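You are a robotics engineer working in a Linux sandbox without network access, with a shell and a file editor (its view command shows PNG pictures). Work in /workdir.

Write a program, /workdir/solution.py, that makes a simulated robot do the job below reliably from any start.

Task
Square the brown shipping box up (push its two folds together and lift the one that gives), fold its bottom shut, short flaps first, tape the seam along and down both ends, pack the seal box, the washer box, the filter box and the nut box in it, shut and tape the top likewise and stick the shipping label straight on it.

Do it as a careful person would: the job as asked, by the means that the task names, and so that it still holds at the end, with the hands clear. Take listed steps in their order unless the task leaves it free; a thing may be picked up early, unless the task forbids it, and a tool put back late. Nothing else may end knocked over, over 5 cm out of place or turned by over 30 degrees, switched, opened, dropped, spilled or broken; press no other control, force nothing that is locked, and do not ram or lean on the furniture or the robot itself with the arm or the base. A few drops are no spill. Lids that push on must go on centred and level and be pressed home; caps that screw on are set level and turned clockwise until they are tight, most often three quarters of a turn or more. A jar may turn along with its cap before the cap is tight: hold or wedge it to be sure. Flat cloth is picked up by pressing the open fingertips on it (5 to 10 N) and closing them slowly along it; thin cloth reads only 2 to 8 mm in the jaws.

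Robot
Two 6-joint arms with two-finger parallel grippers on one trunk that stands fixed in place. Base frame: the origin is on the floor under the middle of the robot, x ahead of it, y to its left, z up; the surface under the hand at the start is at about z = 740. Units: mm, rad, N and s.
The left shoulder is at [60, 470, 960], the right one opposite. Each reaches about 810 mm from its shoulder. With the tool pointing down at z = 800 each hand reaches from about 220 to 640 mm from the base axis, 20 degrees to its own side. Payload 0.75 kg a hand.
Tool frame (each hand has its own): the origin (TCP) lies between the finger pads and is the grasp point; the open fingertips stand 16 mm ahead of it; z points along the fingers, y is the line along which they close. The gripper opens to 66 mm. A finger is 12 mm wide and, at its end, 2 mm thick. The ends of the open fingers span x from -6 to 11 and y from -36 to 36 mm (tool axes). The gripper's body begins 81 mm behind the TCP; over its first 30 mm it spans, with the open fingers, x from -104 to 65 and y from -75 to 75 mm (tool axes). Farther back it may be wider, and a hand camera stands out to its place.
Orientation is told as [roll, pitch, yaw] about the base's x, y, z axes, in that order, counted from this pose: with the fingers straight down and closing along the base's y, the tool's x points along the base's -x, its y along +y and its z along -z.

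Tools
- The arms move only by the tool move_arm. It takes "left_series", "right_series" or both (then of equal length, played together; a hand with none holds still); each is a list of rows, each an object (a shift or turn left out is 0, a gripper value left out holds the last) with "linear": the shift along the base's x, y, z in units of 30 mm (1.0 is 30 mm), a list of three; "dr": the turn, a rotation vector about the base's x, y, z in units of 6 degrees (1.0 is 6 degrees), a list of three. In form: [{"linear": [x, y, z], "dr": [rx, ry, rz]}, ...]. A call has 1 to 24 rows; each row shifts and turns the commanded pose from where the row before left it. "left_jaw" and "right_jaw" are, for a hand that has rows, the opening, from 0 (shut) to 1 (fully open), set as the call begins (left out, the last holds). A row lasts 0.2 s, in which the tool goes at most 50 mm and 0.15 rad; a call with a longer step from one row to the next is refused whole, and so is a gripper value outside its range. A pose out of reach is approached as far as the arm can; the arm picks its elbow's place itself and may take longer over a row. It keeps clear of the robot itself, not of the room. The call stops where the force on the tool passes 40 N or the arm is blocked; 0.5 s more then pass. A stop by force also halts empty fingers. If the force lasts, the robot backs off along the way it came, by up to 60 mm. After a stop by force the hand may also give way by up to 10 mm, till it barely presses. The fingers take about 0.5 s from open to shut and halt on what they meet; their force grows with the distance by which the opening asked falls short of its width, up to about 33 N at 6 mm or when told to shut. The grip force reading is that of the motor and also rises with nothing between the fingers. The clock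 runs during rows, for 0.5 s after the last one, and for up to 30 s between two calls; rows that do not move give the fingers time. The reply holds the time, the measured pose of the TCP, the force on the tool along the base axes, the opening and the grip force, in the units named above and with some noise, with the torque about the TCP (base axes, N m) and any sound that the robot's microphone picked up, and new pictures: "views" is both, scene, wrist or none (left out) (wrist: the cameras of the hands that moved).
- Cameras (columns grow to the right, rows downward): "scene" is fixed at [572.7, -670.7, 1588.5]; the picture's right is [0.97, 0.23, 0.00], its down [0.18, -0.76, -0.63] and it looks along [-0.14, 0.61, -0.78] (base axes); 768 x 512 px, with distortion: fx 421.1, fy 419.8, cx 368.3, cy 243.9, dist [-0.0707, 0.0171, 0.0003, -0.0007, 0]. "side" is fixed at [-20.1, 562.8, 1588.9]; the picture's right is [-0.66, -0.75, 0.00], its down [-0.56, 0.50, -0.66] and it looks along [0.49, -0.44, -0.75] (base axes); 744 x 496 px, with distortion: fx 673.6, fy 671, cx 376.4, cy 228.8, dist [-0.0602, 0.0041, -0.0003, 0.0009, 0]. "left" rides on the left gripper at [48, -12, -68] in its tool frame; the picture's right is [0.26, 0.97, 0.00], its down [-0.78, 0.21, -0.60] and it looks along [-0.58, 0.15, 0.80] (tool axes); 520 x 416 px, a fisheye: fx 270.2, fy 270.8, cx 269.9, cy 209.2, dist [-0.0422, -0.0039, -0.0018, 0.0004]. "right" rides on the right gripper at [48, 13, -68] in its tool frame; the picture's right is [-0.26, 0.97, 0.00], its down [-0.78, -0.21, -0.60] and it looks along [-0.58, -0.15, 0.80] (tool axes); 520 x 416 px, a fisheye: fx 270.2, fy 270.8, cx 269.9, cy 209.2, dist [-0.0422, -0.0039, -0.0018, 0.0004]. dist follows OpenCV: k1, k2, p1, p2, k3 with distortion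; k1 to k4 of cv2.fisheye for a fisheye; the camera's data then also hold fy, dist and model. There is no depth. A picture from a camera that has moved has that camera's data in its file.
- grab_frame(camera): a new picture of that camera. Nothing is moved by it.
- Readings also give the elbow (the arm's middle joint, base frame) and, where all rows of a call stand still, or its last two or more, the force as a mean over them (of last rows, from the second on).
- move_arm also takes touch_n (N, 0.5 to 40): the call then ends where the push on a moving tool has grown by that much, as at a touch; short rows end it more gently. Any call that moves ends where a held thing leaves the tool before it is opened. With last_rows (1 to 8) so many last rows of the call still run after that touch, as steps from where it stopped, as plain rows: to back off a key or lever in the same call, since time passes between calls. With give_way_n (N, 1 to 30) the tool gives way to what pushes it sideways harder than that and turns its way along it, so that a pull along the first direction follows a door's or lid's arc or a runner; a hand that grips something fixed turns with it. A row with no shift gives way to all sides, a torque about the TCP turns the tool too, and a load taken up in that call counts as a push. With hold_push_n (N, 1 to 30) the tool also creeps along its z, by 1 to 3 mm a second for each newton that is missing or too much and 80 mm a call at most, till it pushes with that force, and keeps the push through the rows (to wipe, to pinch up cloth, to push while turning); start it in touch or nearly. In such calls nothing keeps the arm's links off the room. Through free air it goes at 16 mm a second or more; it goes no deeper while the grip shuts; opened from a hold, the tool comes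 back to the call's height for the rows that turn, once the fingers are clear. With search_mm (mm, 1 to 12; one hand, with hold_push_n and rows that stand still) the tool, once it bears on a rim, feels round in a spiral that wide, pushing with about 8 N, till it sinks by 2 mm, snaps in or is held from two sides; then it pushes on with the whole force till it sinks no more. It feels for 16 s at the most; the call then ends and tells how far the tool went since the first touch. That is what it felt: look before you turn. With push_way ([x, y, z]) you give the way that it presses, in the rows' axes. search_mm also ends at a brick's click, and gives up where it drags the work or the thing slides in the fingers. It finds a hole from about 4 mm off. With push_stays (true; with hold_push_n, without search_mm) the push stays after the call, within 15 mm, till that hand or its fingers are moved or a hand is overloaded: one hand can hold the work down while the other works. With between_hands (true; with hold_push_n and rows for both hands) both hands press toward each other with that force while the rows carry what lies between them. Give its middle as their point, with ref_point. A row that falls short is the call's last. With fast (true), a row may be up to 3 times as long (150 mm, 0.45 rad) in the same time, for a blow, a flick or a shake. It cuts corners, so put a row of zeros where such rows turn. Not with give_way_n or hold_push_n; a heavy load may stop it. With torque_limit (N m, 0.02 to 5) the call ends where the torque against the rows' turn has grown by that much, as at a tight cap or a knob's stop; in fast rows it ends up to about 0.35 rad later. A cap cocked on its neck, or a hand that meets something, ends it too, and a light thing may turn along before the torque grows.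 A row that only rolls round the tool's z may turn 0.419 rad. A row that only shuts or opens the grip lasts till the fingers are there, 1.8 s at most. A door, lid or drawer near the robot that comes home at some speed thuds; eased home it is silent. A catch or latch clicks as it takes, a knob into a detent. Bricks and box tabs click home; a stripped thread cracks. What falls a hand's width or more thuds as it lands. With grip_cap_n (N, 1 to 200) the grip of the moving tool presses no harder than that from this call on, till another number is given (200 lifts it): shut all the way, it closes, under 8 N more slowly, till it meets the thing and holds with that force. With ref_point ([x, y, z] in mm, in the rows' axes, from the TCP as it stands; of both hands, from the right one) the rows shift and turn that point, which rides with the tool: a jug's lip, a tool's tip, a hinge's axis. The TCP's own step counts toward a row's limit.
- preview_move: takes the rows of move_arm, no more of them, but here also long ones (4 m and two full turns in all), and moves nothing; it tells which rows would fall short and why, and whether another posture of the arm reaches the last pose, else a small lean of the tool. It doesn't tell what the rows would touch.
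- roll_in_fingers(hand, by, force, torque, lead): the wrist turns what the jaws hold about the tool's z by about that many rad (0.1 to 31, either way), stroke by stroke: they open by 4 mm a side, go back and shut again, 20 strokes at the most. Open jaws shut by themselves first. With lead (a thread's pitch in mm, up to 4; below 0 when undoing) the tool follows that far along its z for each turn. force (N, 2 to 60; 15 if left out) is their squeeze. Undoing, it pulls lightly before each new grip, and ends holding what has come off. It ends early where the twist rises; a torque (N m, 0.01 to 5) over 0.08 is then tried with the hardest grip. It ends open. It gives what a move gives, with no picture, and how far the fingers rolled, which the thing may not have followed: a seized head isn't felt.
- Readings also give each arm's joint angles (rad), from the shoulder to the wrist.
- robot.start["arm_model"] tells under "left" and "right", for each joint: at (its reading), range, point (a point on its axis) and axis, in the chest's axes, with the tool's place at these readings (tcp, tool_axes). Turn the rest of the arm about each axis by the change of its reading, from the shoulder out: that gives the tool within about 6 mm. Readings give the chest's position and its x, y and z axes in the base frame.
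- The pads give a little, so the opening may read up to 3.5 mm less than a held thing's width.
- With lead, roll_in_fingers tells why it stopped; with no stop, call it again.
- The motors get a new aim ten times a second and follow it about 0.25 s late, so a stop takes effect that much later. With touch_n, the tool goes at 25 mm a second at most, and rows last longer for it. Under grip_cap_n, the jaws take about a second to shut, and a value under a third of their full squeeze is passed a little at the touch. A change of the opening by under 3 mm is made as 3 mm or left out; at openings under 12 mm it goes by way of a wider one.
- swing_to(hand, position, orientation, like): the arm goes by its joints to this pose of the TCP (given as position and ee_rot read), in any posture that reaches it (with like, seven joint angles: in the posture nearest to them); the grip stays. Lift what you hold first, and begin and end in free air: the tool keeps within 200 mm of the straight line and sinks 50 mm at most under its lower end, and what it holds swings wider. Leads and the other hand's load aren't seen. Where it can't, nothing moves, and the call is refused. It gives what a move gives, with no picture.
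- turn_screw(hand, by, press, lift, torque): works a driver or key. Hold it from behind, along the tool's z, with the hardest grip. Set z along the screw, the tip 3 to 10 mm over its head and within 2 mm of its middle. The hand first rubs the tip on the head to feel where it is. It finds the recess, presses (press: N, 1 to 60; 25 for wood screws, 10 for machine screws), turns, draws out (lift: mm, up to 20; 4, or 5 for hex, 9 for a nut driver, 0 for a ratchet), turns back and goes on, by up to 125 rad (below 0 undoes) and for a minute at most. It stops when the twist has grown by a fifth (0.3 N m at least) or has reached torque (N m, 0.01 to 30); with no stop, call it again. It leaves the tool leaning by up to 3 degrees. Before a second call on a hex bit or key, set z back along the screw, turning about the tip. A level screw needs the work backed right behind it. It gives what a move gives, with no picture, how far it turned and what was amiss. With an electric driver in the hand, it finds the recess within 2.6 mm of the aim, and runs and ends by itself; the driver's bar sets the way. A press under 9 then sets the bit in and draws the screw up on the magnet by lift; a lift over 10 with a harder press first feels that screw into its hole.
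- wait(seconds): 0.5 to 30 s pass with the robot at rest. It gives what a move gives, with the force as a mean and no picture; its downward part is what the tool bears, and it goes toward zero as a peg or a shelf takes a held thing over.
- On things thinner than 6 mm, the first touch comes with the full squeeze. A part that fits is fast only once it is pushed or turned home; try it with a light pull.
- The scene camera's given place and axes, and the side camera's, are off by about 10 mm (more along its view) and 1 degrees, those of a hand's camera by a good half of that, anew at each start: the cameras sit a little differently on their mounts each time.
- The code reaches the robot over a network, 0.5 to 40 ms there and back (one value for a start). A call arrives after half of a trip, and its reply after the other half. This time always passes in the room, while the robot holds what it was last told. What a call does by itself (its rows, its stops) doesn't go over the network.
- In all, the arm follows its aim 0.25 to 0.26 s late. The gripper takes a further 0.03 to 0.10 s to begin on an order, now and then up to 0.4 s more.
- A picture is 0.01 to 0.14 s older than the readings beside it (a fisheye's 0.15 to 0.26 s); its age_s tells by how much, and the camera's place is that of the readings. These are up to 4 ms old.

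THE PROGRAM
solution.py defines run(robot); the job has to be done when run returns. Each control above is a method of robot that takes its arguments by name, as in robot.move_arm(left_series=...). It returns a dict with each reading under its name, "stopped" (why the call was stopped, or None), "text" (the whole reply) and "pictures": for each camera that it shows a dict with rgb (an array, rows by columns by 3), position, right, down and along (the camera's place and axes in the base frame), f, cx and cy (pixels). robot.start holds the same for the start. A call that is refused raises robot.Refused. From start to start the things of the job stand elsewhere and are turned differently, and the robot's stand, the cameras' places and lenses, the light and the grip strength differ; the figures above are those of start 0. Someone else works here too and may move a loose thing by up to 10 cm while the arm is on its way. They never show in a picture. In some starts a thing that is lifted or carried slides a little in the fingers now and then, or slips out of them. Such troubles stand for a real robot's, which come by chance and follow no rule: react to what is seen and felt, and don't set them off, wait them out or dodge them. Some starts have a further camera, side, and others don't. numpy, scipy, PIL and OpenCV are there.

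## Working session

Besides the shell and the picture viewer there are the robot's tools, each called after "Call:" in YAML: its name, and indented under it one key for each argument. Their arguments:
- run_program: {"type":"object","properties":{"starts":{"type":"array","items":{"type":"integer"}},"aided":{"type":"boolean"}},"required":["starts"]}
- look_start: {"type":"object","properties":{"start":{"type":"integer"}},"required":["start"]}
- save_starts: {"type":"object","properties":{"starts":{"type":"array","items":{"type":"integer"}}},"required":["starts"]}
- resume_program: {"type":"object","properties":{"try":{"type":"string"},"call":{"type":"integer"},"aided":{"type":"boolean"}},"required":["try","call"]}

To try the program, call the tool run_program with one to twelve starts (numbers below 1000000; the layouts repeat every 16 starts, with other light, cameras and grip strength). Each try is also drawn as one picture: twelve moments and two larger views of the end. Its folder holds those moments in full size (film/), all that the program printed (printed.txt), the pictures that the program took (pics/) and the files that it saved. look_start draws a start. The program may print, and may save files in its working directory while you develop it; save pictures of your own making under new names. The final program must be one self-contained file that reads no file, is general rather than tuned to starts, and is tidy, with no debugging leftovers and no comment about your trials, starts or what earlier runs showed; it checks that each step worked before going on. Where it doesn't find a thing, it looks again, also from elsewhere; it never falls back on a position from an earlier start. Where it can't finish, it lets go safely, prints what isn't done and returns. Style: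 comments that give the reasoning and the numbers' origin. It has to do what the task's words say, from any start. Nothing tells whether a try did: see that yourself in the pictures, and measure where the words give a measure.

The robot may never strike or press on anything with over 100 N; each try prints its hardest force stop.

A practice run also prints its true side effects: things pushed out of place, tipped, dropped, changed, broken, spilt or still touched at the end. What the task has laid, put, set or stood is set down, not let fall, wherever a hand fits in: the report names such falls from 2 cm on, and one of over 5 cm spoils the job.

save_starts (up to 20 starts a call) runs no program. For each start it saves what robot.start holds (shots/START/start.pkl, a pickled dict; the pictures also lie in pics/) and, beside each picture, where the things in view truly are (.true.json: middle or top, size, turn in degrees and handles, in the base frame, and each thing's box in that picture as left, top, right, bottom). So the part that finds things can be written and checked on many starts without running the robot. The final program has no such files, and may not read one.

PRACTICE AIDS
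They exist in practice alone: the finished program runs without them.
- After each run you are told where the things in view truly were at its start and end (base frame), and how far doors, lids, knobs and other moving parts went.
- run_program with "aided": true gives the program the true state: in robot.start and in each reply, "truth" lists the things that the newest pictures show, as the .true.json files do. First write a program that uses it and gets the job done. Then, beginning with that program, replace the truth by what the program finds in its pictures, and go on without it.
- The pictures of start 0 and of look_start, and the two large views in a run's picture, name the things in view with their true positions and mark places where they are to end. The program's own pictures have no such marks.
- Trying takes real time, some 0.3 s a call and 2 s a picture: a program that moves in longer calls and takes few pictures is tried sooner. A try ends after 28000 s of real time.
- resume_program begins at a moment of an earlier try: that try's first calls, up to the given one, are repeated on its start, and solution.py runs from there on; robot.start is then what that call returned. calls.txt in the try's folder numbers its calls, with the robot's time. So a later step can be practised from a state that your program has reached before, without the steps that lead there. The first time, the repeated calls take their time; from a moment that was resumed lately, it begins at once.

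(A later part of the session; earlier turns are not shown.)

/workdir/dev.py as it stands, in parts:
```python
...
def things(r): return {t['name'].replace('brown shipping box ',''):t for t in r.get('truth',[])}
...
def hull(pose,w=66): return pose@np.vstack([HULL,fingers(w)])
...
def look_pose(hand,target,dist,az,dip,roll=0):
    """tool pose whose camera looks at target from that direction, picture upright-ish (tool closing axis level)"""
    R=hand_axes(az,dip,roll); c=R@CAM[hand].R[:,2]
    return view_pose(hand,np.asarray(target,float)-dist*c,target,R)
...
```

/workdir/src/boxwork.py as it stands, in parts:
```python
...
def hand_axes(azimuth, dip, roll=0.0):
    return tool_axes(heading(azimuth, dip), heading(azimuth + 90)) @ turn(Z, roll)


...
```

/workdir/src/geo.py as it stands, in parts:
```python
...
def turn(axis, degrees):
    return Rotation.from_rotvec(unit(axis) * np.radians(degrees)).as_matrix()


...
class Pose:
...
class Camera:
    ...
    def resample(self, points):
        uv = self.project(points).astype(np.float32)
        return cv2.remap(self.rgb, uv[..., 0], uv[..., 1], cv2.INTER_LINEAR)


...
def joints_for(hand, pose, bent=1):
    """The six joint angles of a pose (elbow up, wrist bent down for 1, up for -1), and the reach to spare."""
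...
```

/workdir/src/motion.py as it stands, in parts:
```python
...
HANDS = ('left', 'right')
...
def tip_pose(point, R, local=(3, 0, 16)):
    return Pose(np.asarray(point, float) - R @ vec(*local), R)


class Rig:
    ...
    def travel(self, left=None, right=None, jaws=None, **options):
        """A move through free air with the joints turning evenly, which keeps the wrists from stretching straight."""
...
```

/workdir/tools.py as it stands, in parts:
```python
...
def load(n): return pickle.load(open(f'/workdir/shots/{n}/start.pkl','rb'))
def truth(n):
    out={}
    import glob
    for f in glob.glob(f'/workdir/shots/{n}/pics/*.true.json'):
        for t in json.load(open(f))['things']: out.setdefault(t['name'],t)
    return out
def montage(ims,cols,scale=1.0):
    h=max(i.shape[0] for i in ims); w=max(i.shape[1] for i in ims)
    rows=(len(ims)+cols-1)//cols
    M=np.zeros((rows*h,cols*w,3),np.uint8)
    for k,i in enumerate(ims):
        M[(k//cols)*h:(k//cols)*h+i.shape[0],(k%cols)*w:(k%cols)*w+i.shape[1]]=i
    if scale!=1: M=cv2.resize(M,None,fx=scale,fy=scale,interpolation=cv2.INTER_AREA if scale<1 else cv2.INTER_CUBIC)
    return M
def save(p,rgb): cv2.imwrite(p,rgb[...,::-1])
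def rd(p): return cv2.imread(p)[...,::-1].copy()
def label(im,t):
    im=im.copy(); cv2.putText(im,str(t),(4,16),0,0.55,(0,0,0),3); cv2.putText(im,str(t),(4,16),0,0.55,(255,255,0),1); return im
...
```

View /workdir/tmp/v.png

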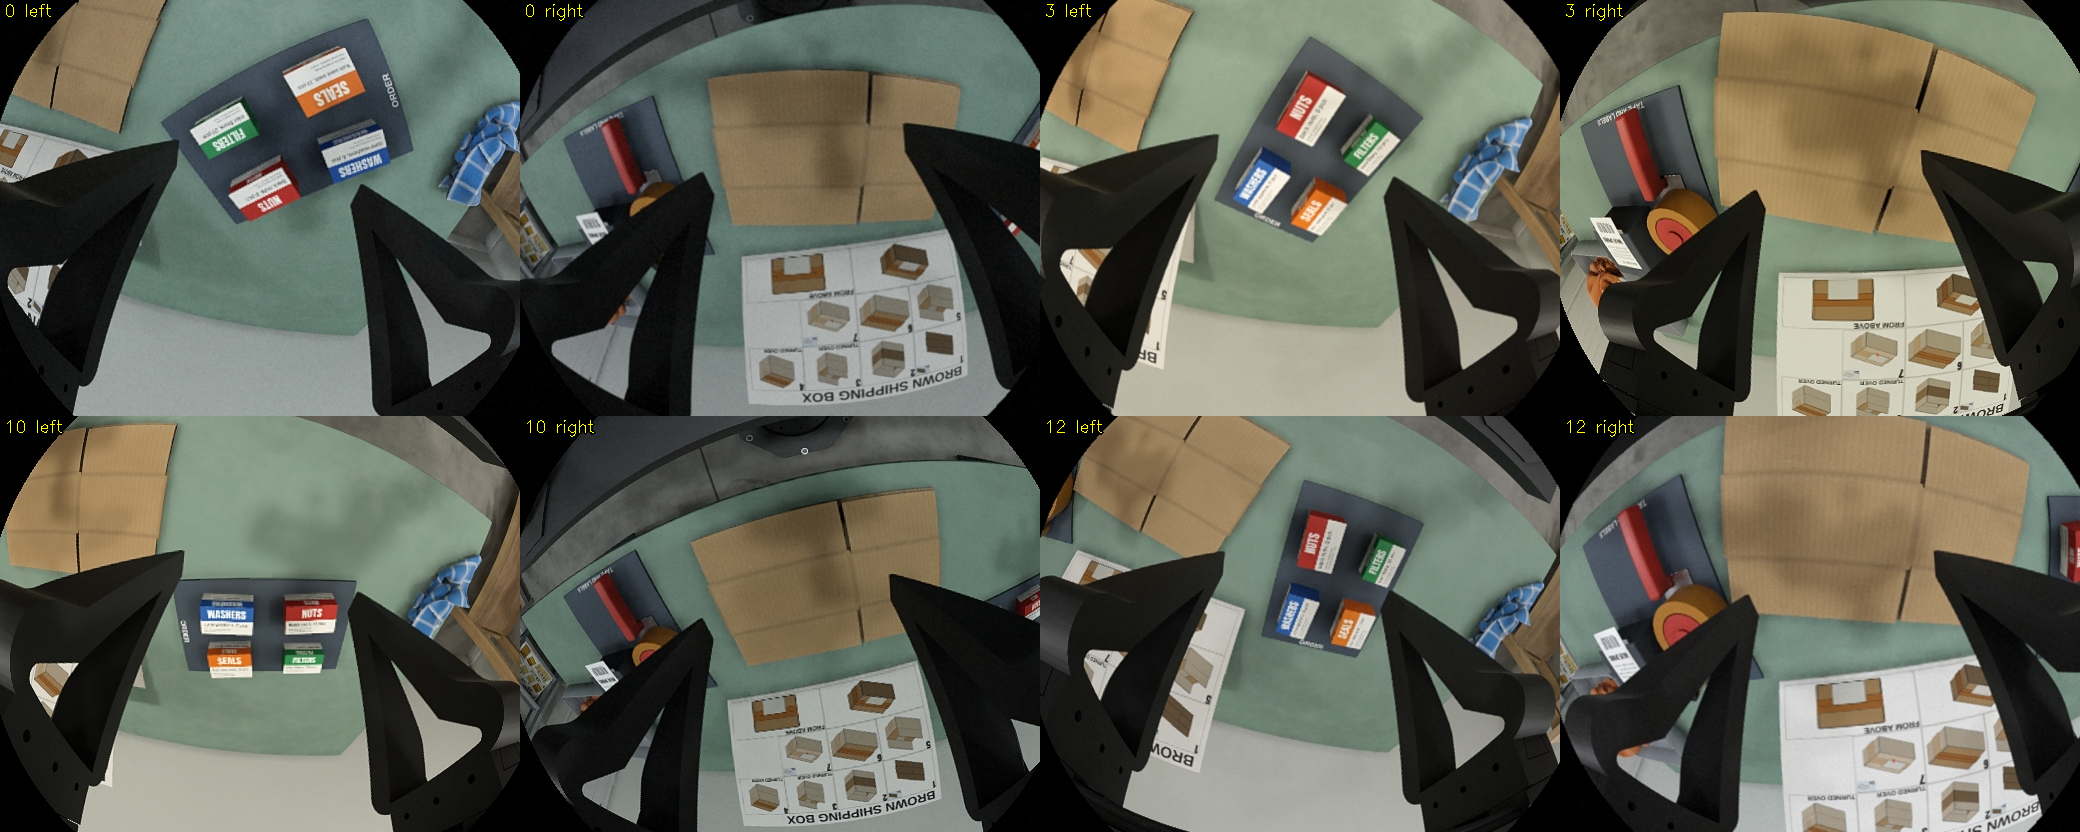

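```bash
cd /workdir && cat > tmp/m.py <<'E'
from tools import *
import glob
fs=[]
for r in ('022','024','033','036','045','047','056','064'):
    f=sorted(glob.glob(f'runs/{r}_start4/pics/*_left.png')+glob.glob(f'runs/{r}_start4/pics/*_right.png'))
    fs+=f[-2:] if r in('022','045','036','033') else f[-1:]
print(fs)
save('tmp/v.png',montage([label(rd(f),f[5:8]+f.split('/')[-1]) for f in fs],4))
E
./py tmp/m.py; ls runs/064_start4/pics | head -20; cat runs/064_start4/pics/$(ls runs/064_start4/pics | grep left.true | head -1) | head -c 1500
```

```text
['runs/022_start4/pics/018_right.png', 'runs/022_start4/pics/021_right.png', 'runs/024_start4/pics/072_left.png', 'runs/033_start4/pics/175_left.png', 'runs/033_start4/pics/181_left.png', 'runs/036_start4/pics/194_right.png', 'runs/036_start4/pics/196_right.png', 'runs/045_start4/pics/206_left.png', 'runs/045_start4/pics/207_right.png', 'runs/047_start4/pics/239_left.png', 'runs/056_start4/pics/433_left.png', 'runs/064_start4/pics/675_left.png']
638_side.json
638_side.png
639_scene.json
639_scene.png
652_scene.json
652_scene.png
658_left.json
658_left.png
659_scene.json
659_scene.png
660_side.json
660_side.png
663_left.json
663_left.png
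666_left.json
666_left.png
669_left.json
669_left.png
672_left.json
672_left.pngcat: runs/064_start4/pics/: Is a directory
```

View /workdir/tmp/v.png

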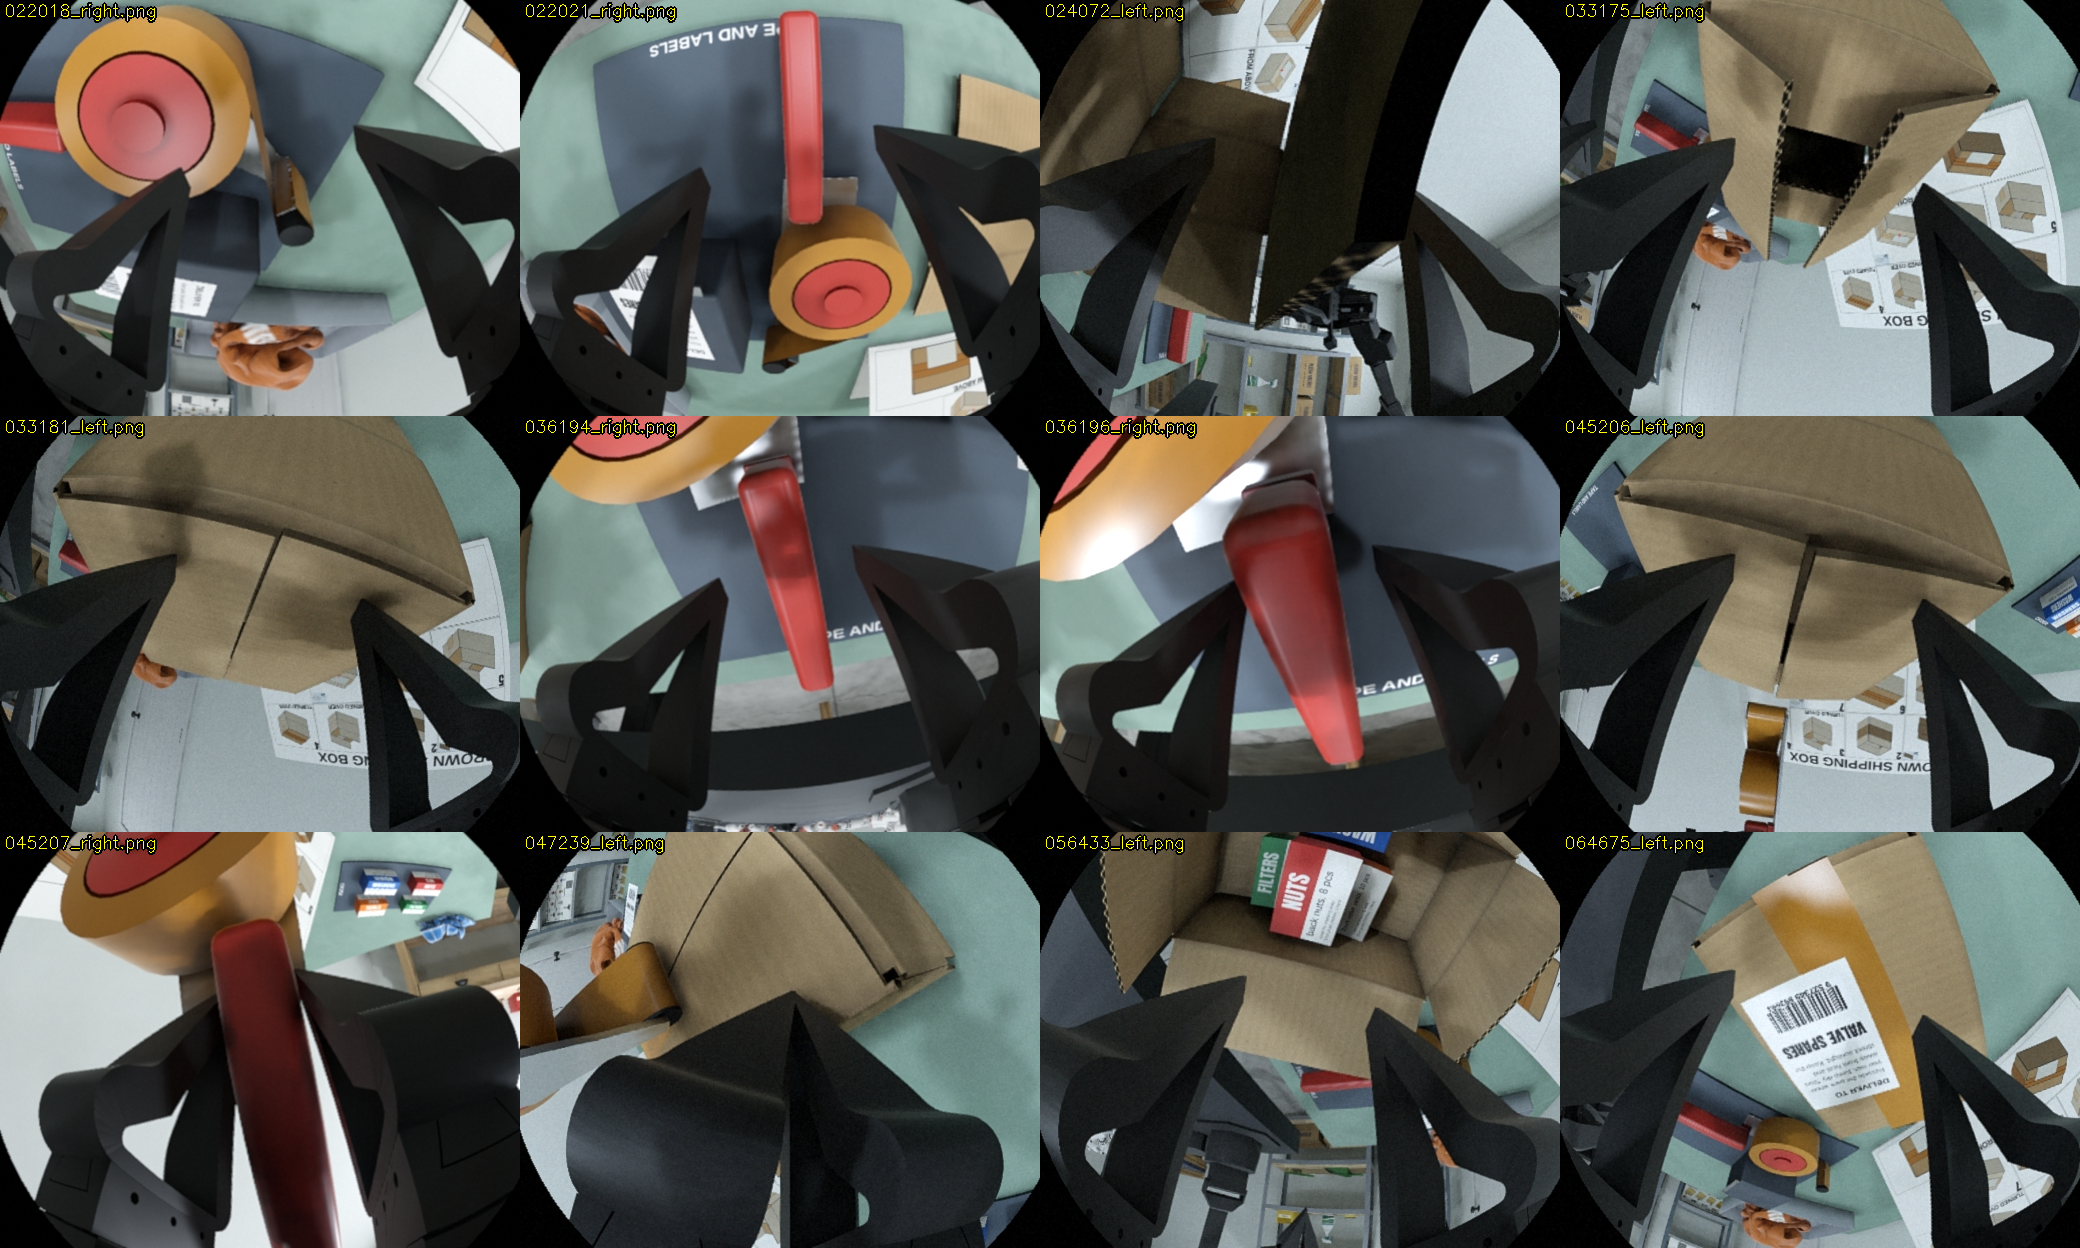

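```bash
cd /workdir && cat > tmp/m.py <<'E'
from tools import *
np.set_printoptions(precision=2,suppress=True,linewidth=200)
S={}
for n in range(16):
    s=load(n); T=truth(n)
    b=T['brown shipping box']; F=Pose([*b['centre'][:2],748],turn(Z,b['yaw']+90))
    g=T['red tape gun']; G=Pose(g['centre'],turn(Z,g['yaw']))@Pose([141.5,-50.5,0])
    pts={'card':F@np.array([(x,y,0) for x in range(-100,101,10) for y in range(-230,90,10)],float),
      'table':F@np.array([(x,y,-8) for x in range(-100,101,10) for y in (135,140,145)],float),
      'roll':G@np.array([(-103.5+45*np.cos(a),60.5+45*np.sin(a),24) for a in np.arange(0,6.3,.2)]),
      'hub':G@np.array([(-103.5+20*np.cos(a),60.5+20*np.sin(a),26) for a in np.arange(0,6.3,.2)])}
    for k,p in s['pictures'].items():
        c=Camera(p)
        for nm,P in pts.items():
            if k=='left' or (k=='right' and nm in('roll','hub')): continue
            v=c.resample(P[None])[0].astype(float)+1; v=v[v.max(1)>50]
            if len(v)<5: continue
            S.setdefault(nm,[]).append([np.median(np.log(v[:,0]/v[:,1])),np.median(np.log(v[:,2]/v[:,1])),np.median(v[:,1])])
for k,v in S.items(): print(k,len(v)); print(np.percentile(v,[0,5,25,50,75,95,100],axis=0).T)
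print(truth(0)['brown shipping box'],truth(0)['seal box'],truth(0)['shipping label'],[k for k in truth(0)])
E
./py tmp/m.py
```

```text
Traceback (most recent call last):
  File "/workdir/tmp/m.py", line 7, in <module>
    g=T['red tape gun']; G=Pose(g['centre'],turn(Z,g['yaw']))@Pose([141.5,-50.5,0])
      ~^^^^^^^^^^^^^^^^
KeyError: 'red tape gun'
```

```bash
cd /workdir && sed -i "s/g=T\['red tape gun'\]/g=T.get('red tape gun',truth(0)['red tape gun'])/" tmp/m.py && ./py tmp/m.py
```

```text
Traceback (most recent call last):
  File "/workdir/tmp/m.py", line 7, in <module>
    g=T.get('red tape gun',truth(0)['red tape gun']); G=Pose(g['centre'],turn(Z,g['yaw']))@Pose([141.5,-50.5,0])
                           ~~~~~~~~^^^^^^^^^^^^^^^^
KeyError: 'red tape gun'
```

```bash
cd /workdir && ./py -c "
from tools import *
for n in (0,1,4): print(list(truth(n)))
print(open('shots/0/pics/000_scene.true.json').read()[:2500])"
```

```text
['brown shipping box', 'seal box', 'brown shipping box inside', 'washer box', 'filter box', 'nut box', 'shipping label', 'order board', 'brown shipping box back bottom flap', 'brown shipping box back wall', 'brown shipping box front bottom flap', 'brown shipping box right wall', 'brown shipping box left bottom flap', 'brown shipping box left wall', 'brown shipping box back top flap', 'brown shipping box left top flap']
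['brown shipping box', 'seal box', 'brown shipping box inside', 'washer box', 'filter box', 'nut box', 'shipping label', 'order board', 'brown shipping box front bottom flap', 'brown shipping box back bottom flap', 'brown shipping box left bottom flap', 'brown shipping box back wall', 'brown shipping box left wall', 'brown shipping box left top flap', 'brown shipping box front top flap', 'brown shipping box back top flap']
['brown shipping box', 'seal box', 'brown shipping box inside', 'washer box', 'filter box', 'nut box', 'shipping label', 'brown shipping box back bottom flap', 'brown shipping box back wall', 'brown shipping box front bottom flap', 'brown shipping box left bottom flap', 'brown shipping box back top flap', 'brown shipping box left wall', 'brown shipping box front top flap', 'brown shipping box left top flap', 'red tape gun']
{"time_s": 0.0, "things": [{"name": "brown shipping box", "centre": [438.0, 69.0, 742.0], "size": [220.0, 101.0, 4.0], "yaw": -101.0, "tilt": 0, "foot_top_z": [740.0, 743.0]}, {"name": "seal box", "centre": [442.0, 400.0, 764.0], "size": [75.0, 56.0, 36.0], "yaw": -44.0, "tilt": 0, "foot_top_z": [746.0, 782.0], "box": [396, 133, 425, 160]}, {"name": "brown shipping box inside", "top": [394.0, 78.0, 818.0], "size": [208.0, 138.0], "yaw": -101.0}, {"name": "washer box", "centre": [513.0, 470.0, 766.0], "size": [80.0, 50.0, 40.0], "yaw": -49.0, "tilt": 0, "foot_top_z": [746.0, 786.0], "box": [423, 123, 451, 150]}, {"name": "filter box", "centre": [533.0, 307.0, 763.0], "size": [70.0, 45.0, 34.0], "yaw": -47.0, "tilt": 0, "foot_top_z": [746.0, 780.0], "box": [422, 157, 449, 183]}, {"name": "nut box", "centre": [604.0, 377.0, 765.0], "size": [80.0, 52.0, 38.0], "yaw": -43.0, "tilt": 0, "foot_top_z": [746.0, 784.0], "box": [446, 145, 478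, 174]}, {"name": "shipping label", "centre": [439.0, -465.0, 821.0], "size": [76.0, 114.0, 0.0], "yaw": -94.0, "tilt": 0, "foot_top_z": [820.0, 822.0], "box": [287, 386, 363, 447]}, {"name": "order board", "centre": [519.0, 392.0, 743.0], "size": [200.0, 300.0, 6.0], "yaw": -136.0, "tilt": 0, "foot_top_z": [740.0, 746.0], "box": [382, 123, 490, 198]}, {"name": "brown shipping box back bottom flap", "centre": [321.0, -60.0, 751.0], "handles": [[285.0, -89.0, 751.0]], "moves": "turns", "axis": [-0.2, -0.98, 0.0], "pivot": [359.0, -68.0, 751.0], "now": 0.0, "shut_open": [90.0, 0.0], "box": [296, 220, 363, 291]}, {"name": "brown shipping box back wall", "centre": [408.0, -78.0, 751.0], "moves": "turns", "axis": [-0.98, 0.2, 0.0], "pivot": [386.0, -186.0, 749.0], "now": 178.0, "shut_open": [90.0, 0.0], "box": [323, 228, 399, 309]}, {"name": "brown shipping box front bottom flap", "centre": [351.0, 87.0, 742.0], "handles": [[329.0, 128.0, 742.0]], "moves": "turns", "axis": [0.2, 0.98, 0.0], "pivot": [388.0, 79.0, 742.0], "now": 0.0, "shut_open": [90.0, 0.0], "box": [339, 189, 363, 229]}, {"name": "brown shipping box right wall", "centre": [401.0, -113.0, 744.0], "moves": "turns", "axis": [-0.98, 0.2, 0.0], "pivot": [416.0, -39.0, 743.0], "now": 2.0, "shut_open": [90.0, 0.0], "box": [325, 294, 361, 309]}, {"name": "brown shipping box left bottom flap", "centre": [362.0, 120.0, 748.0], "handles": [[328.0, 103.0, 749.0]], "moves": "turns", "axis": [-0.2, -0.98, 0.03], "pivot": [399.0, 113.0, 748.0], "now": 0.0, "shut_open": [90.0, 0.0], 
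```

```bash
cd /workdir && sed -i "s/g=T.get('red tape gun',truth(0)\['red tape gun'\])/g=T.get('red tape gun',dict(centre=vec(*T['shipping label']['centre'])-vec(40,-135,46),yaw=0))/" tmp/m.py && ./py tmp/m.py 2>&1 | head -20
cat > solution.py <<'E'
import sys
sys.path.insert(0,'/workdir')
from dev import *
def poses(hand,target):
    out=[]
    for az in ((-80,-55,-30,0) if hand=='left' else (0,30,60,90,148)):
        for dip in (60,75,90,105):
            for roll in (0,90,-90):
                p=look_pose(hand,target,290,az,dip,roll); q,sp=joints_for(hand,p); W=hull(p)
                if sp>10 and min((q-JOINT_LOW).min(),(JOINT_HIGH-q).min())>0.15 and W[:,0].max()<570 and W[:,2].min()>850 and abs(q[3])<1.4 and q[4]>0.3: out.append((q,p))
    return out
def run(robot):
    rig=Rig(robot)
    b=things(rig.reply)['brown shipping box']; F=Pose([*b['centre'][:2],748],turn(Z,b['yaw']+90)); target=F@vec(0,-75,0)
    home={'left':tip_pose([350,380,980],hand_axes(0,80)),'right':tip_pose([350,-380,980],hand_axes(0,80))}
    rig.travel(**home)
    robot.grab_frame(camera='scene'); robot.grab_frame(camera='side')
    data=[]
    for h in HANDS:
        L=poses(h,target); rng=np.random.default_rng(1); L=[L[i] for i in rng.permutation(len(L))[:14]]; L.sort(key=lambda a:a[0][5]); P(h,len(L))
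        for k,(q,p) in enumerate(L):
            rig.travel(**{h:p},jaws={h:66 if k%3 else 0}); rig.reply=robot.wait(seconds=0.5)
            r=robot.grab_frame(camera=h)
            data.append((h,r['pictures'][h],{k:v for k,v in rig.reply.items() if k.startswith(h)},things(r)))
        rig.travel(**{h:home[h]})
    pickle.dump(data,open('cal.pk','wb'))
E
```

```text
card 48
[[  0.12   0.13   0.16   0.18   0.2    0.24   0.29]
 [ -0.45  -0.44  -0.37  -0.33  -0.31  -0.29  -0.26]
 [ 85.   101.05 109.75 121.   130.25 157.55 163.  ]]
table 48
[[ -0.25  -0.22  -0.19  -0.17  -0.14  -0.05   0.01]
 [ -0.21  -0.19  -0.13  -0.09  -0.07  -0.01   0.05]
 [ 54.    78.05 119.88 130.5  146.   191.2  203.  ]]
roll 32
[[ -0.05  -0.01   0.32   0.4    0.5    0.62   0.67]
 [ -0.99  -0.82  -0.67  -0.53  -0.17  -0.02   0.01]
 [ 49.    52.38  58.25  74.5   96.62 108.45 129.  ]]
hub 31
[[ -0.04   0.05   0.66   0.96   1.04   1.09   1.13]
 [ -1.1   -0.64  -0.2   -0.13  -0.06  -0.01   0.03]
 [ 37.    47.    52.25  57.    70.   102.   112.  ]]
{'name': 'brown shipping box', 'centre': [438.0, 69.0, 742.0], 'size': [220.0, 101.0, 4.0], 'yaw': -101.0, 'tilt': 0, 'foot_top_z': [740.0, 743.0]} {'name': 'seal box', 'centre': [442.0, 400.0, 764.0], 'size': [75.0, 56.0, 36.0], 'yaw': -44.0, 'tilt': 0, 'foot_top_z': [746.0, 782.0], 'box': [215, 349, 267, 411]} {'name': 'shipping label', 'centre': [439.0, -465.0, 821.0], 'size': [76.0, 114.0, 0.0], 'yaw': -94.0, 'tilt': 0, 'foot_top_z': [820.0, 822.0], 'box': [609, 82, 662, 118]} ['brown shipping box', 'seal box', 'brown shipping box inside', 'washer box', 'filter box', 'nut box', 'shipping label', 'order board', 'brown shipping box back bottom flap', 'brown shipping box back wall', 'brown shipping box front bottom flap', 'brown shipping box right wall', 'brown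 shipping box left bottom flap', 'brown shipping box left wall', 'brown shipping box back top flap', 'brown shipping box left top flap']
```

Call:
run_program:
  starts: [4,1,10]
  aided: true

```text
start 4: the program ran to its end; ended at 85 s after 89 calls; force stops 0; side effects: none; picture: runs/065_start4/film.png
truly, at the start (base frame, mm): brown shipping box middle [410.0, 50.0, 742.0], turned -90.0 degrees; seal box middle [631.0, 421.0, 764.0], turned 150.0 degrees; brown shipping box inside top [365.0, 50.0, 818.0], turned -90.0 degrees; washer box middle [579.0, 336.0, 766.0], turned 145.0 degrees; filter box middle [521.0, 489.0, 763.0], turned 147.0 degrees; nut box middle [468.0, 405.0, 765.0], turned 151.0 degrees; shipping label middle [450.0, -450.0, 821.0], turned -90.0 degrees; brown shipping box back bottom flap middle [321.0, -100.0, 751.0], turned to 0.0 degrees (shut 90.0, open 0.0); brown shipping box back wall middle [410.0, -100.0, 751.0], turned to 178.0 degrees (shut 90.0, open 0.0); brown shipping box front bottom flap middle [321.0, 50.0, 742.0], turned to 0.0 degrees (shut 90.0, open 0.0); brown shipping box left bottom flap middle [325.0, 85.0, 748.0], turned to 0.0 degrees (shut 90.0, open 0.0); brown shipping box back top flap middle [499.0, -100.0, 751.0], turned to 0.0 degrees (shut 90.0, open 0.0); brown shipping box left wall middle [410.0, 85.0, 748.0], turned to 2.0 degrees (shut 90.0, open 0.0); brown shipping box front top flap middle [499.0, 50.0, 742.0], turned to 0.0 degrees (shut 90.0, open 0.0); brown shipping box left top flap middle [495.0, 85.0, 748.0], turned to 0.0 degrees (shut 90.0, open 0.0); red tape gun middle [410.0, -315.0, 775.0], turned 0.0 degrees
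truly, at the end (base frame, mm): brown shipping box middle [410.0, 50.0, 742.0], turned -90.0 degrees; seal box middle [631.0, 421.0, 764.0], turned 150.0 degrees; brown shipping box inside top [365.0, 50.0, 818.0], turned -90.0 degrees; washer box middle [579.0, 336.0, 766.0], turned 145.0 degrees; filter box middle [521.0, 489.0, 763.0], turned 147.0 degrees; nut box middle [468.0, 405.0, 765.0], turned 151.0 degrees; shipping label middle [450.0, -450.0, 821.0], turned -90.0 degrees; red tape gun middle [410.0, -315.0, 775.0], turned 0.0 degrees; label feeder middle [476.0, -450.0, 783.0], turned -90.0 degrees; tape gun board middle [415.0, -385.0, 743.0], turned -90.0 degrees; order board middle [554.0, 410.0, 743.0], turned 58.0 degrees; brown shipping box right bottom flap middle [325.0, -135.0, 744.0], turned to -0.0 degrees (shut 90.0, open 0.0); brown shipping box right wall middle [410.0, -135.0, 744.0], turned to 2.0 degrees (shut 90.0, open 0.0); brown shipping box back bottom flap middle [321.0, -100.0, 751.0], turned to 0.0 degrees (shut 90.0, open 0.0); brown shipping box back wall middle [410.0, -100.0, 751.0], turned to 178.0 degrees (shut 90.0, open 0.0); brown shipping box left bottom flap middle [325.0, 85.0, 748.0], turned to 0.0 degrees (shut 90.0, open 0.0)
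truly, parts that move: brown shipping box back bottom flap turns from 90 (shut) to 0 (open) degrees: 0 at the start, 0 to 0 on the way, 0 at the end; brown shipping box back wall turns from 90 (shut) to 0 (open) degrees: 178 at the start, 178 to 178 on the way, 178 at the end; brown shipping box front bottom flap turns from 90 (shut) to 0 (open) degrees: 0 at the start, 0 to 0 on the way, 0 at the end; brown shipping box left bottom flap turns from 90 (shut) to 0 (open) degrees: 0 at the start, 0 to 0 on the way, 0 at the end; brown shipping box back top flap turns from 90 (shut) to 0 (open) degrees: 0 at the start, 0 to 0 on the way, 0 at the end; brown shipping box left wall turns from 90 (shut) to 0 (open) degrees: 2 at the start, 2 to 2 on the way, 2 at the end; brown shipping box front top flap turns from 90 (shut) to 0 (open) degrees: 0 at the start, 0 to 0 on the way, 0 at the end; brown shipping box left top flap turns from 90 (shut) to 0 (open) degrees: 0 at the start, 0 to 0 on the way, 0 at the end

start 1: the program ran to its end; ended at 85 s after 89 calls; force stops 0; side effects: none; picture: runs/065_start1/film.png
truly, at the start (base frame, mm): brown shipping box middle [388.0, 7.0, 742.0], turned -77.0 degrees; seal box middle [445.0, 306.0, 764.0], turned -10.0 degrees; brown shipping box inside top [344.0, -4.0, 818.0], turned -77.0 degrees; washer box middle [465.0, 404.0, 766.0], turned -15.0 degrees; filter box middle [572.0, 279.0, 763.0], turned -13.0 degrees; nut box middle [593.0, 377.0, 765.0], turned -9.0 degrees; shipping label middle [464.0, -464.0, 821.0], turned -89.0 degrees; order board middle [514.0, 342.0, 743.0], turned -102.0 degrees; brown shipping box front bottom flap middle [301.0, -14.0, 742.0], turned to 0.0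 degrees (shut 90.0, open 0.0); brown shipping box back bottom flap middle [336.0, -160.0, 751.0], turned to 0.0 degrees (shut 90.0, open 0.0); brown shipping box left bottom flap middle [297.0, 21.0, 748.0], turned to 0.0 degrees (shut 90.0, open 0.0); brown shipping box back wall middle [422.0, -139.0, 751.0], turned to 178.0 degrees (shut 90.0, open 0.0); brown shipping box left wall middle [380.0, 41.0, 748.0], turned to 2.0 degrees (shut 90.0, open 0.0); brown shipping box left top flap middle [462.0, 60.0, 748.0], turned to 0.0 degrees (shut 90.0, open 0.0); brown shipping box front top flap middle [474.0, 27.0, 742.0], turned to 0.0 degrees (shut 90.0, open 0.0); brown shipping box back top flap middle [509.0, -119.0, 751.0], turned to 0.0 degrees (shut 90.0, open 0.0)
truly, at the end (base frame, mm): brown shipping box middle [388.0, 7.0, 742.0], turned -77.0 degrees; seal box middle [445.0, 306.0, 764.0], turned -10.0 degrees; brown shipping box inside top [344.0, -4.0, 818.0], turned -77.0 degrees; washer box middle [465.0, 404.0, 766.0], turned -15.0 degrees; filter box middle [572.0, 279.0, 763.0], turned -13.0 degrees; nut box middle [593.0, 377.0, 765.0], turned -9.0 degrees; shipping label middle [464.0, -464.0, 821.0], turned -89.0 degrees; red tape gun middle [421.0, -330.0, 775.0], turned 1.0 degrees; tape gun board middle [428.0, -400.0, 743.0], turned -89.0 degrees; label feeder middle [490.0, -464.0, 783.0], turned -89.0 degrees; order board middle [514.0, 342.0, 743.0], turned -102.0 degrees; brown shipping box right bottom flap middle [348.0, -193.0, 744.0], turned to -0.0 degrees (shut 90.0, open 0.0); brown shipping box back bottom flap middle [336.0, -160.0, 751.0], turned to 0.0 degrees (shut 90.0, open 0.0); brown shipping box right wall middle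 [430.0, -174.0, 744.0], turned to 2.0 degrees (shut 90.0, open 0.0); brown shipping box back wall middle [422.0, -139.0, 751.0], turned to 178.0 degrees (shut 90.0, open 0.0); brown shipping box right top flap middle [513.0, -154.0, 744.0], turned to -0.0 degrees (shut 90.0, open 0.0)
truly, parts that move: brown shipping box front bottom flap turns from 90 (shut) to 0 (open) degrees: 0 at the start, 0 to 0 on the way, 0 at the end; brown shipping box back bottom flap turns from 90 (shut) to 0 (open) degrees: 0 at the start, 0 to 0 on the way, 0 at the end; brown shipping box left bottom flap turns from 90 (shut) to 0 (open) degrees: 0 at the start, 0 to 0 on the way, 0 at the end; brown shipping box back wall turns from 90 (shut) to 0 (open) degrees: 178 at the start, 178 to 178 on the way, 178 at the end; brown shipping box left wall turns from 90 (shut) to 0 (open) degrees: 2 at the start, 2 to 2 on the way, 2 at the end; brown shipping box left top flap turns from 90 (shut) to 0 (open) degrees: 0 at the start, 0 to 0 on the way, 0 at the end; brown shipping box front top flap turns from 90 (shut) to 0 (open) degrees: 0 at the start, 0 to 0 on the way, 0 at the end; brown shipping box back top flap turns from 90 (shut) to 0 (open) degrees: 0 at the start, 0 to 0 on the way, 0 at the end

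start 10: the program ran to its end; ended at 85 s after 89 calls; force stops 0; side effects: none; picture: runs/065_start10/film.png
truly, at the start (base frame, mm): brown shipping box middle [427.0, 35.0, 742.0], turned -90.0 degrees; seal box middle [672.0, 292.0, 764.0], turned 104.0 degrees; brown shipping box inside top [383.0, 35.0, 818.0], turned -90.0 degrees; washer box middle [575.0, 271.0, 766.0], turned 99.0 degrees; filter box middle [644.0, 419.0, 763.0], turned 101.0 degrees; nut box middle [547.0, 398.0, 765.0], turned 105.0 degrees; shipping label middle [485.0, -515.0, 821.0], turned -88.0 degrees; brown shipping box back bottom flap middle [338.0, -115.0, 751.0], turned to 0.0 degrees (shut 90.0, open 0.0); brown shipping box right bottom flap middle [342.0, -150.0, 744.0], turned to -0.0 degrees (shut 90.0, open 0.0); brown shipping box front bottom flap middle [339.0, 35.0, 742.0], turned to 0.0 degrees (shut 90.0, open 0.0); brown shipping box left bottom flap middle [342.0, 70.0, 748.0], turned to 0.0 degrees (shut 90.0, open 0.0); brown shipping box back wall middle [427.0, -115.0, 751.0], turned to 178.0 degrees (shut 90.0, open 0.0); brown shipping box right wall middle [427.0, -150.0, 744.0], turned to 2.0 degrees (shut 90.0, open 0.0); brown shipping box left wall middle [427.0, 70.0, 748.0], turned to 2.0 degrees (shut 90.0, open 0.0); brown shipping box left top flap middle [512.0, 70.0, 748.0], turned to 0.0 degrees (shut 90.0, open 0.0); brown shipping box back top flap middle [516.0, -115.0, 751.0], turned to 0.0 degrees (shut 90.0, open 0.0)
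truly, at the end (base frame, mm): seal box middle [672.0, 292.0, 764.0], turned 104.0 degrees; brown shipping box inside top [383.0, 35.0, 818.0], turned -90.0 degrees; washer box middle [575.0, 271.0, 766.0], turned 99.0 degrees; filter box middle [644.0, 419.0, 763.0], turned 101.0 degrees; nut box middle [547.0, 398.0, 765.0], turned 105.0 degrees; shipping label middle [485.0, -515.0, 821.0], turned -88.0 degrees; red tape gun middle [440.0, -381.0, 775.0], turned 2.0 degrees; tape gun board middle [447.0, -451.0, 743.0], turned -88.0 degrees; label feeder middle [511.0, -514.0, 783.0], turned -88.0 degrees; brown shipping box right bottom flap middle [342.0, -150.0, 744.0], turned to -0.0 degrees (shut 90.0, open 0.0); brown shipping box right wall middle [427.0, -150.0, 744.0], turned to 2.0 degrees (shut 90.0, open 0.0); brown shipping box back bottom flap middle [338.0, -115.0, 751.0], turned to 0.0 degrees (shut 90.0, open 0.0); wiping cloth middle [474.0, 640.0, 766.0], its own corners [[575.0, 605.0, 742.0], [476.0, 635.0, 741.0], [346.0, 710.0, 741.0], [471.0, 601.0, 781.0]], 17% lying open; order board middle [611.0, 340.0, 743.0], turned 12.0 degrees; brown shipping box back wall middle [427.0, -115.0, 751.0], turned to 178.0 degrees (shut 90.0, open 0.0); brown shipping box right top flap middle [512.0, -150.0, 744.0], turned to -0.0 degrees (shut 90.0, open 0.0)
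truly, parts that move: brown shipping box back bottom flap turns from 90 (shut) to 0 (open) degrees: 0 at the start, 0 to 0 on the way, 0 at the end; brown shipping box right bottom flap turns from 90 (shut) to 0 (open) degrees: -0 at the start, -0 to -0 on the way, -0 at the end; brown shipping box front bottom flap turns from 90 (shut) to 0 (open) degrees: 0 at the start, 0 to 0 on the way, 0 at the end; brown shipping box left bottom flap turns from 90 (shut) to 0 (open) degrees: 0 at the start, 0 to 0 on the way, 0 at the end; brown shipping box back wall turns from 90 (shut) to 0 (open) degrees: 178 at the start, 178 to 178 on the way, 178 at the end; brown shipping box right wall turns from 90 (shut) to 0 (open) degrees: 2 at the start, 2 to 2 on the way, 2 at the end; brown shipping box left wall turns from 90 (shut) to 0 (open) degrees: 2 at the start, 2 to 2 on the way, 2 at the end; brown shipping box left top flap turns from 90 (shut) to 0 (open) degrees: 0 at the start, 0 to 0 on the way, 0 at the end
```

```bash
cd /workdir && cat runs/065_start*/log.txt; cat > tmp/m.py <<'E'
from tools import *
D=pickle.load(open('runs/065_start1/cal.pk','rb'))
save('tmp/v.png',montage([label(D[i][1]['rgb'],'%d %s'%(i,D[i][0])) for i in (0,3,7,12,14,17,21,26)],4))
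E
./py tmp/m.py
```

```text
left 14
right 14
left 14
right 14
left 14
right 14
```

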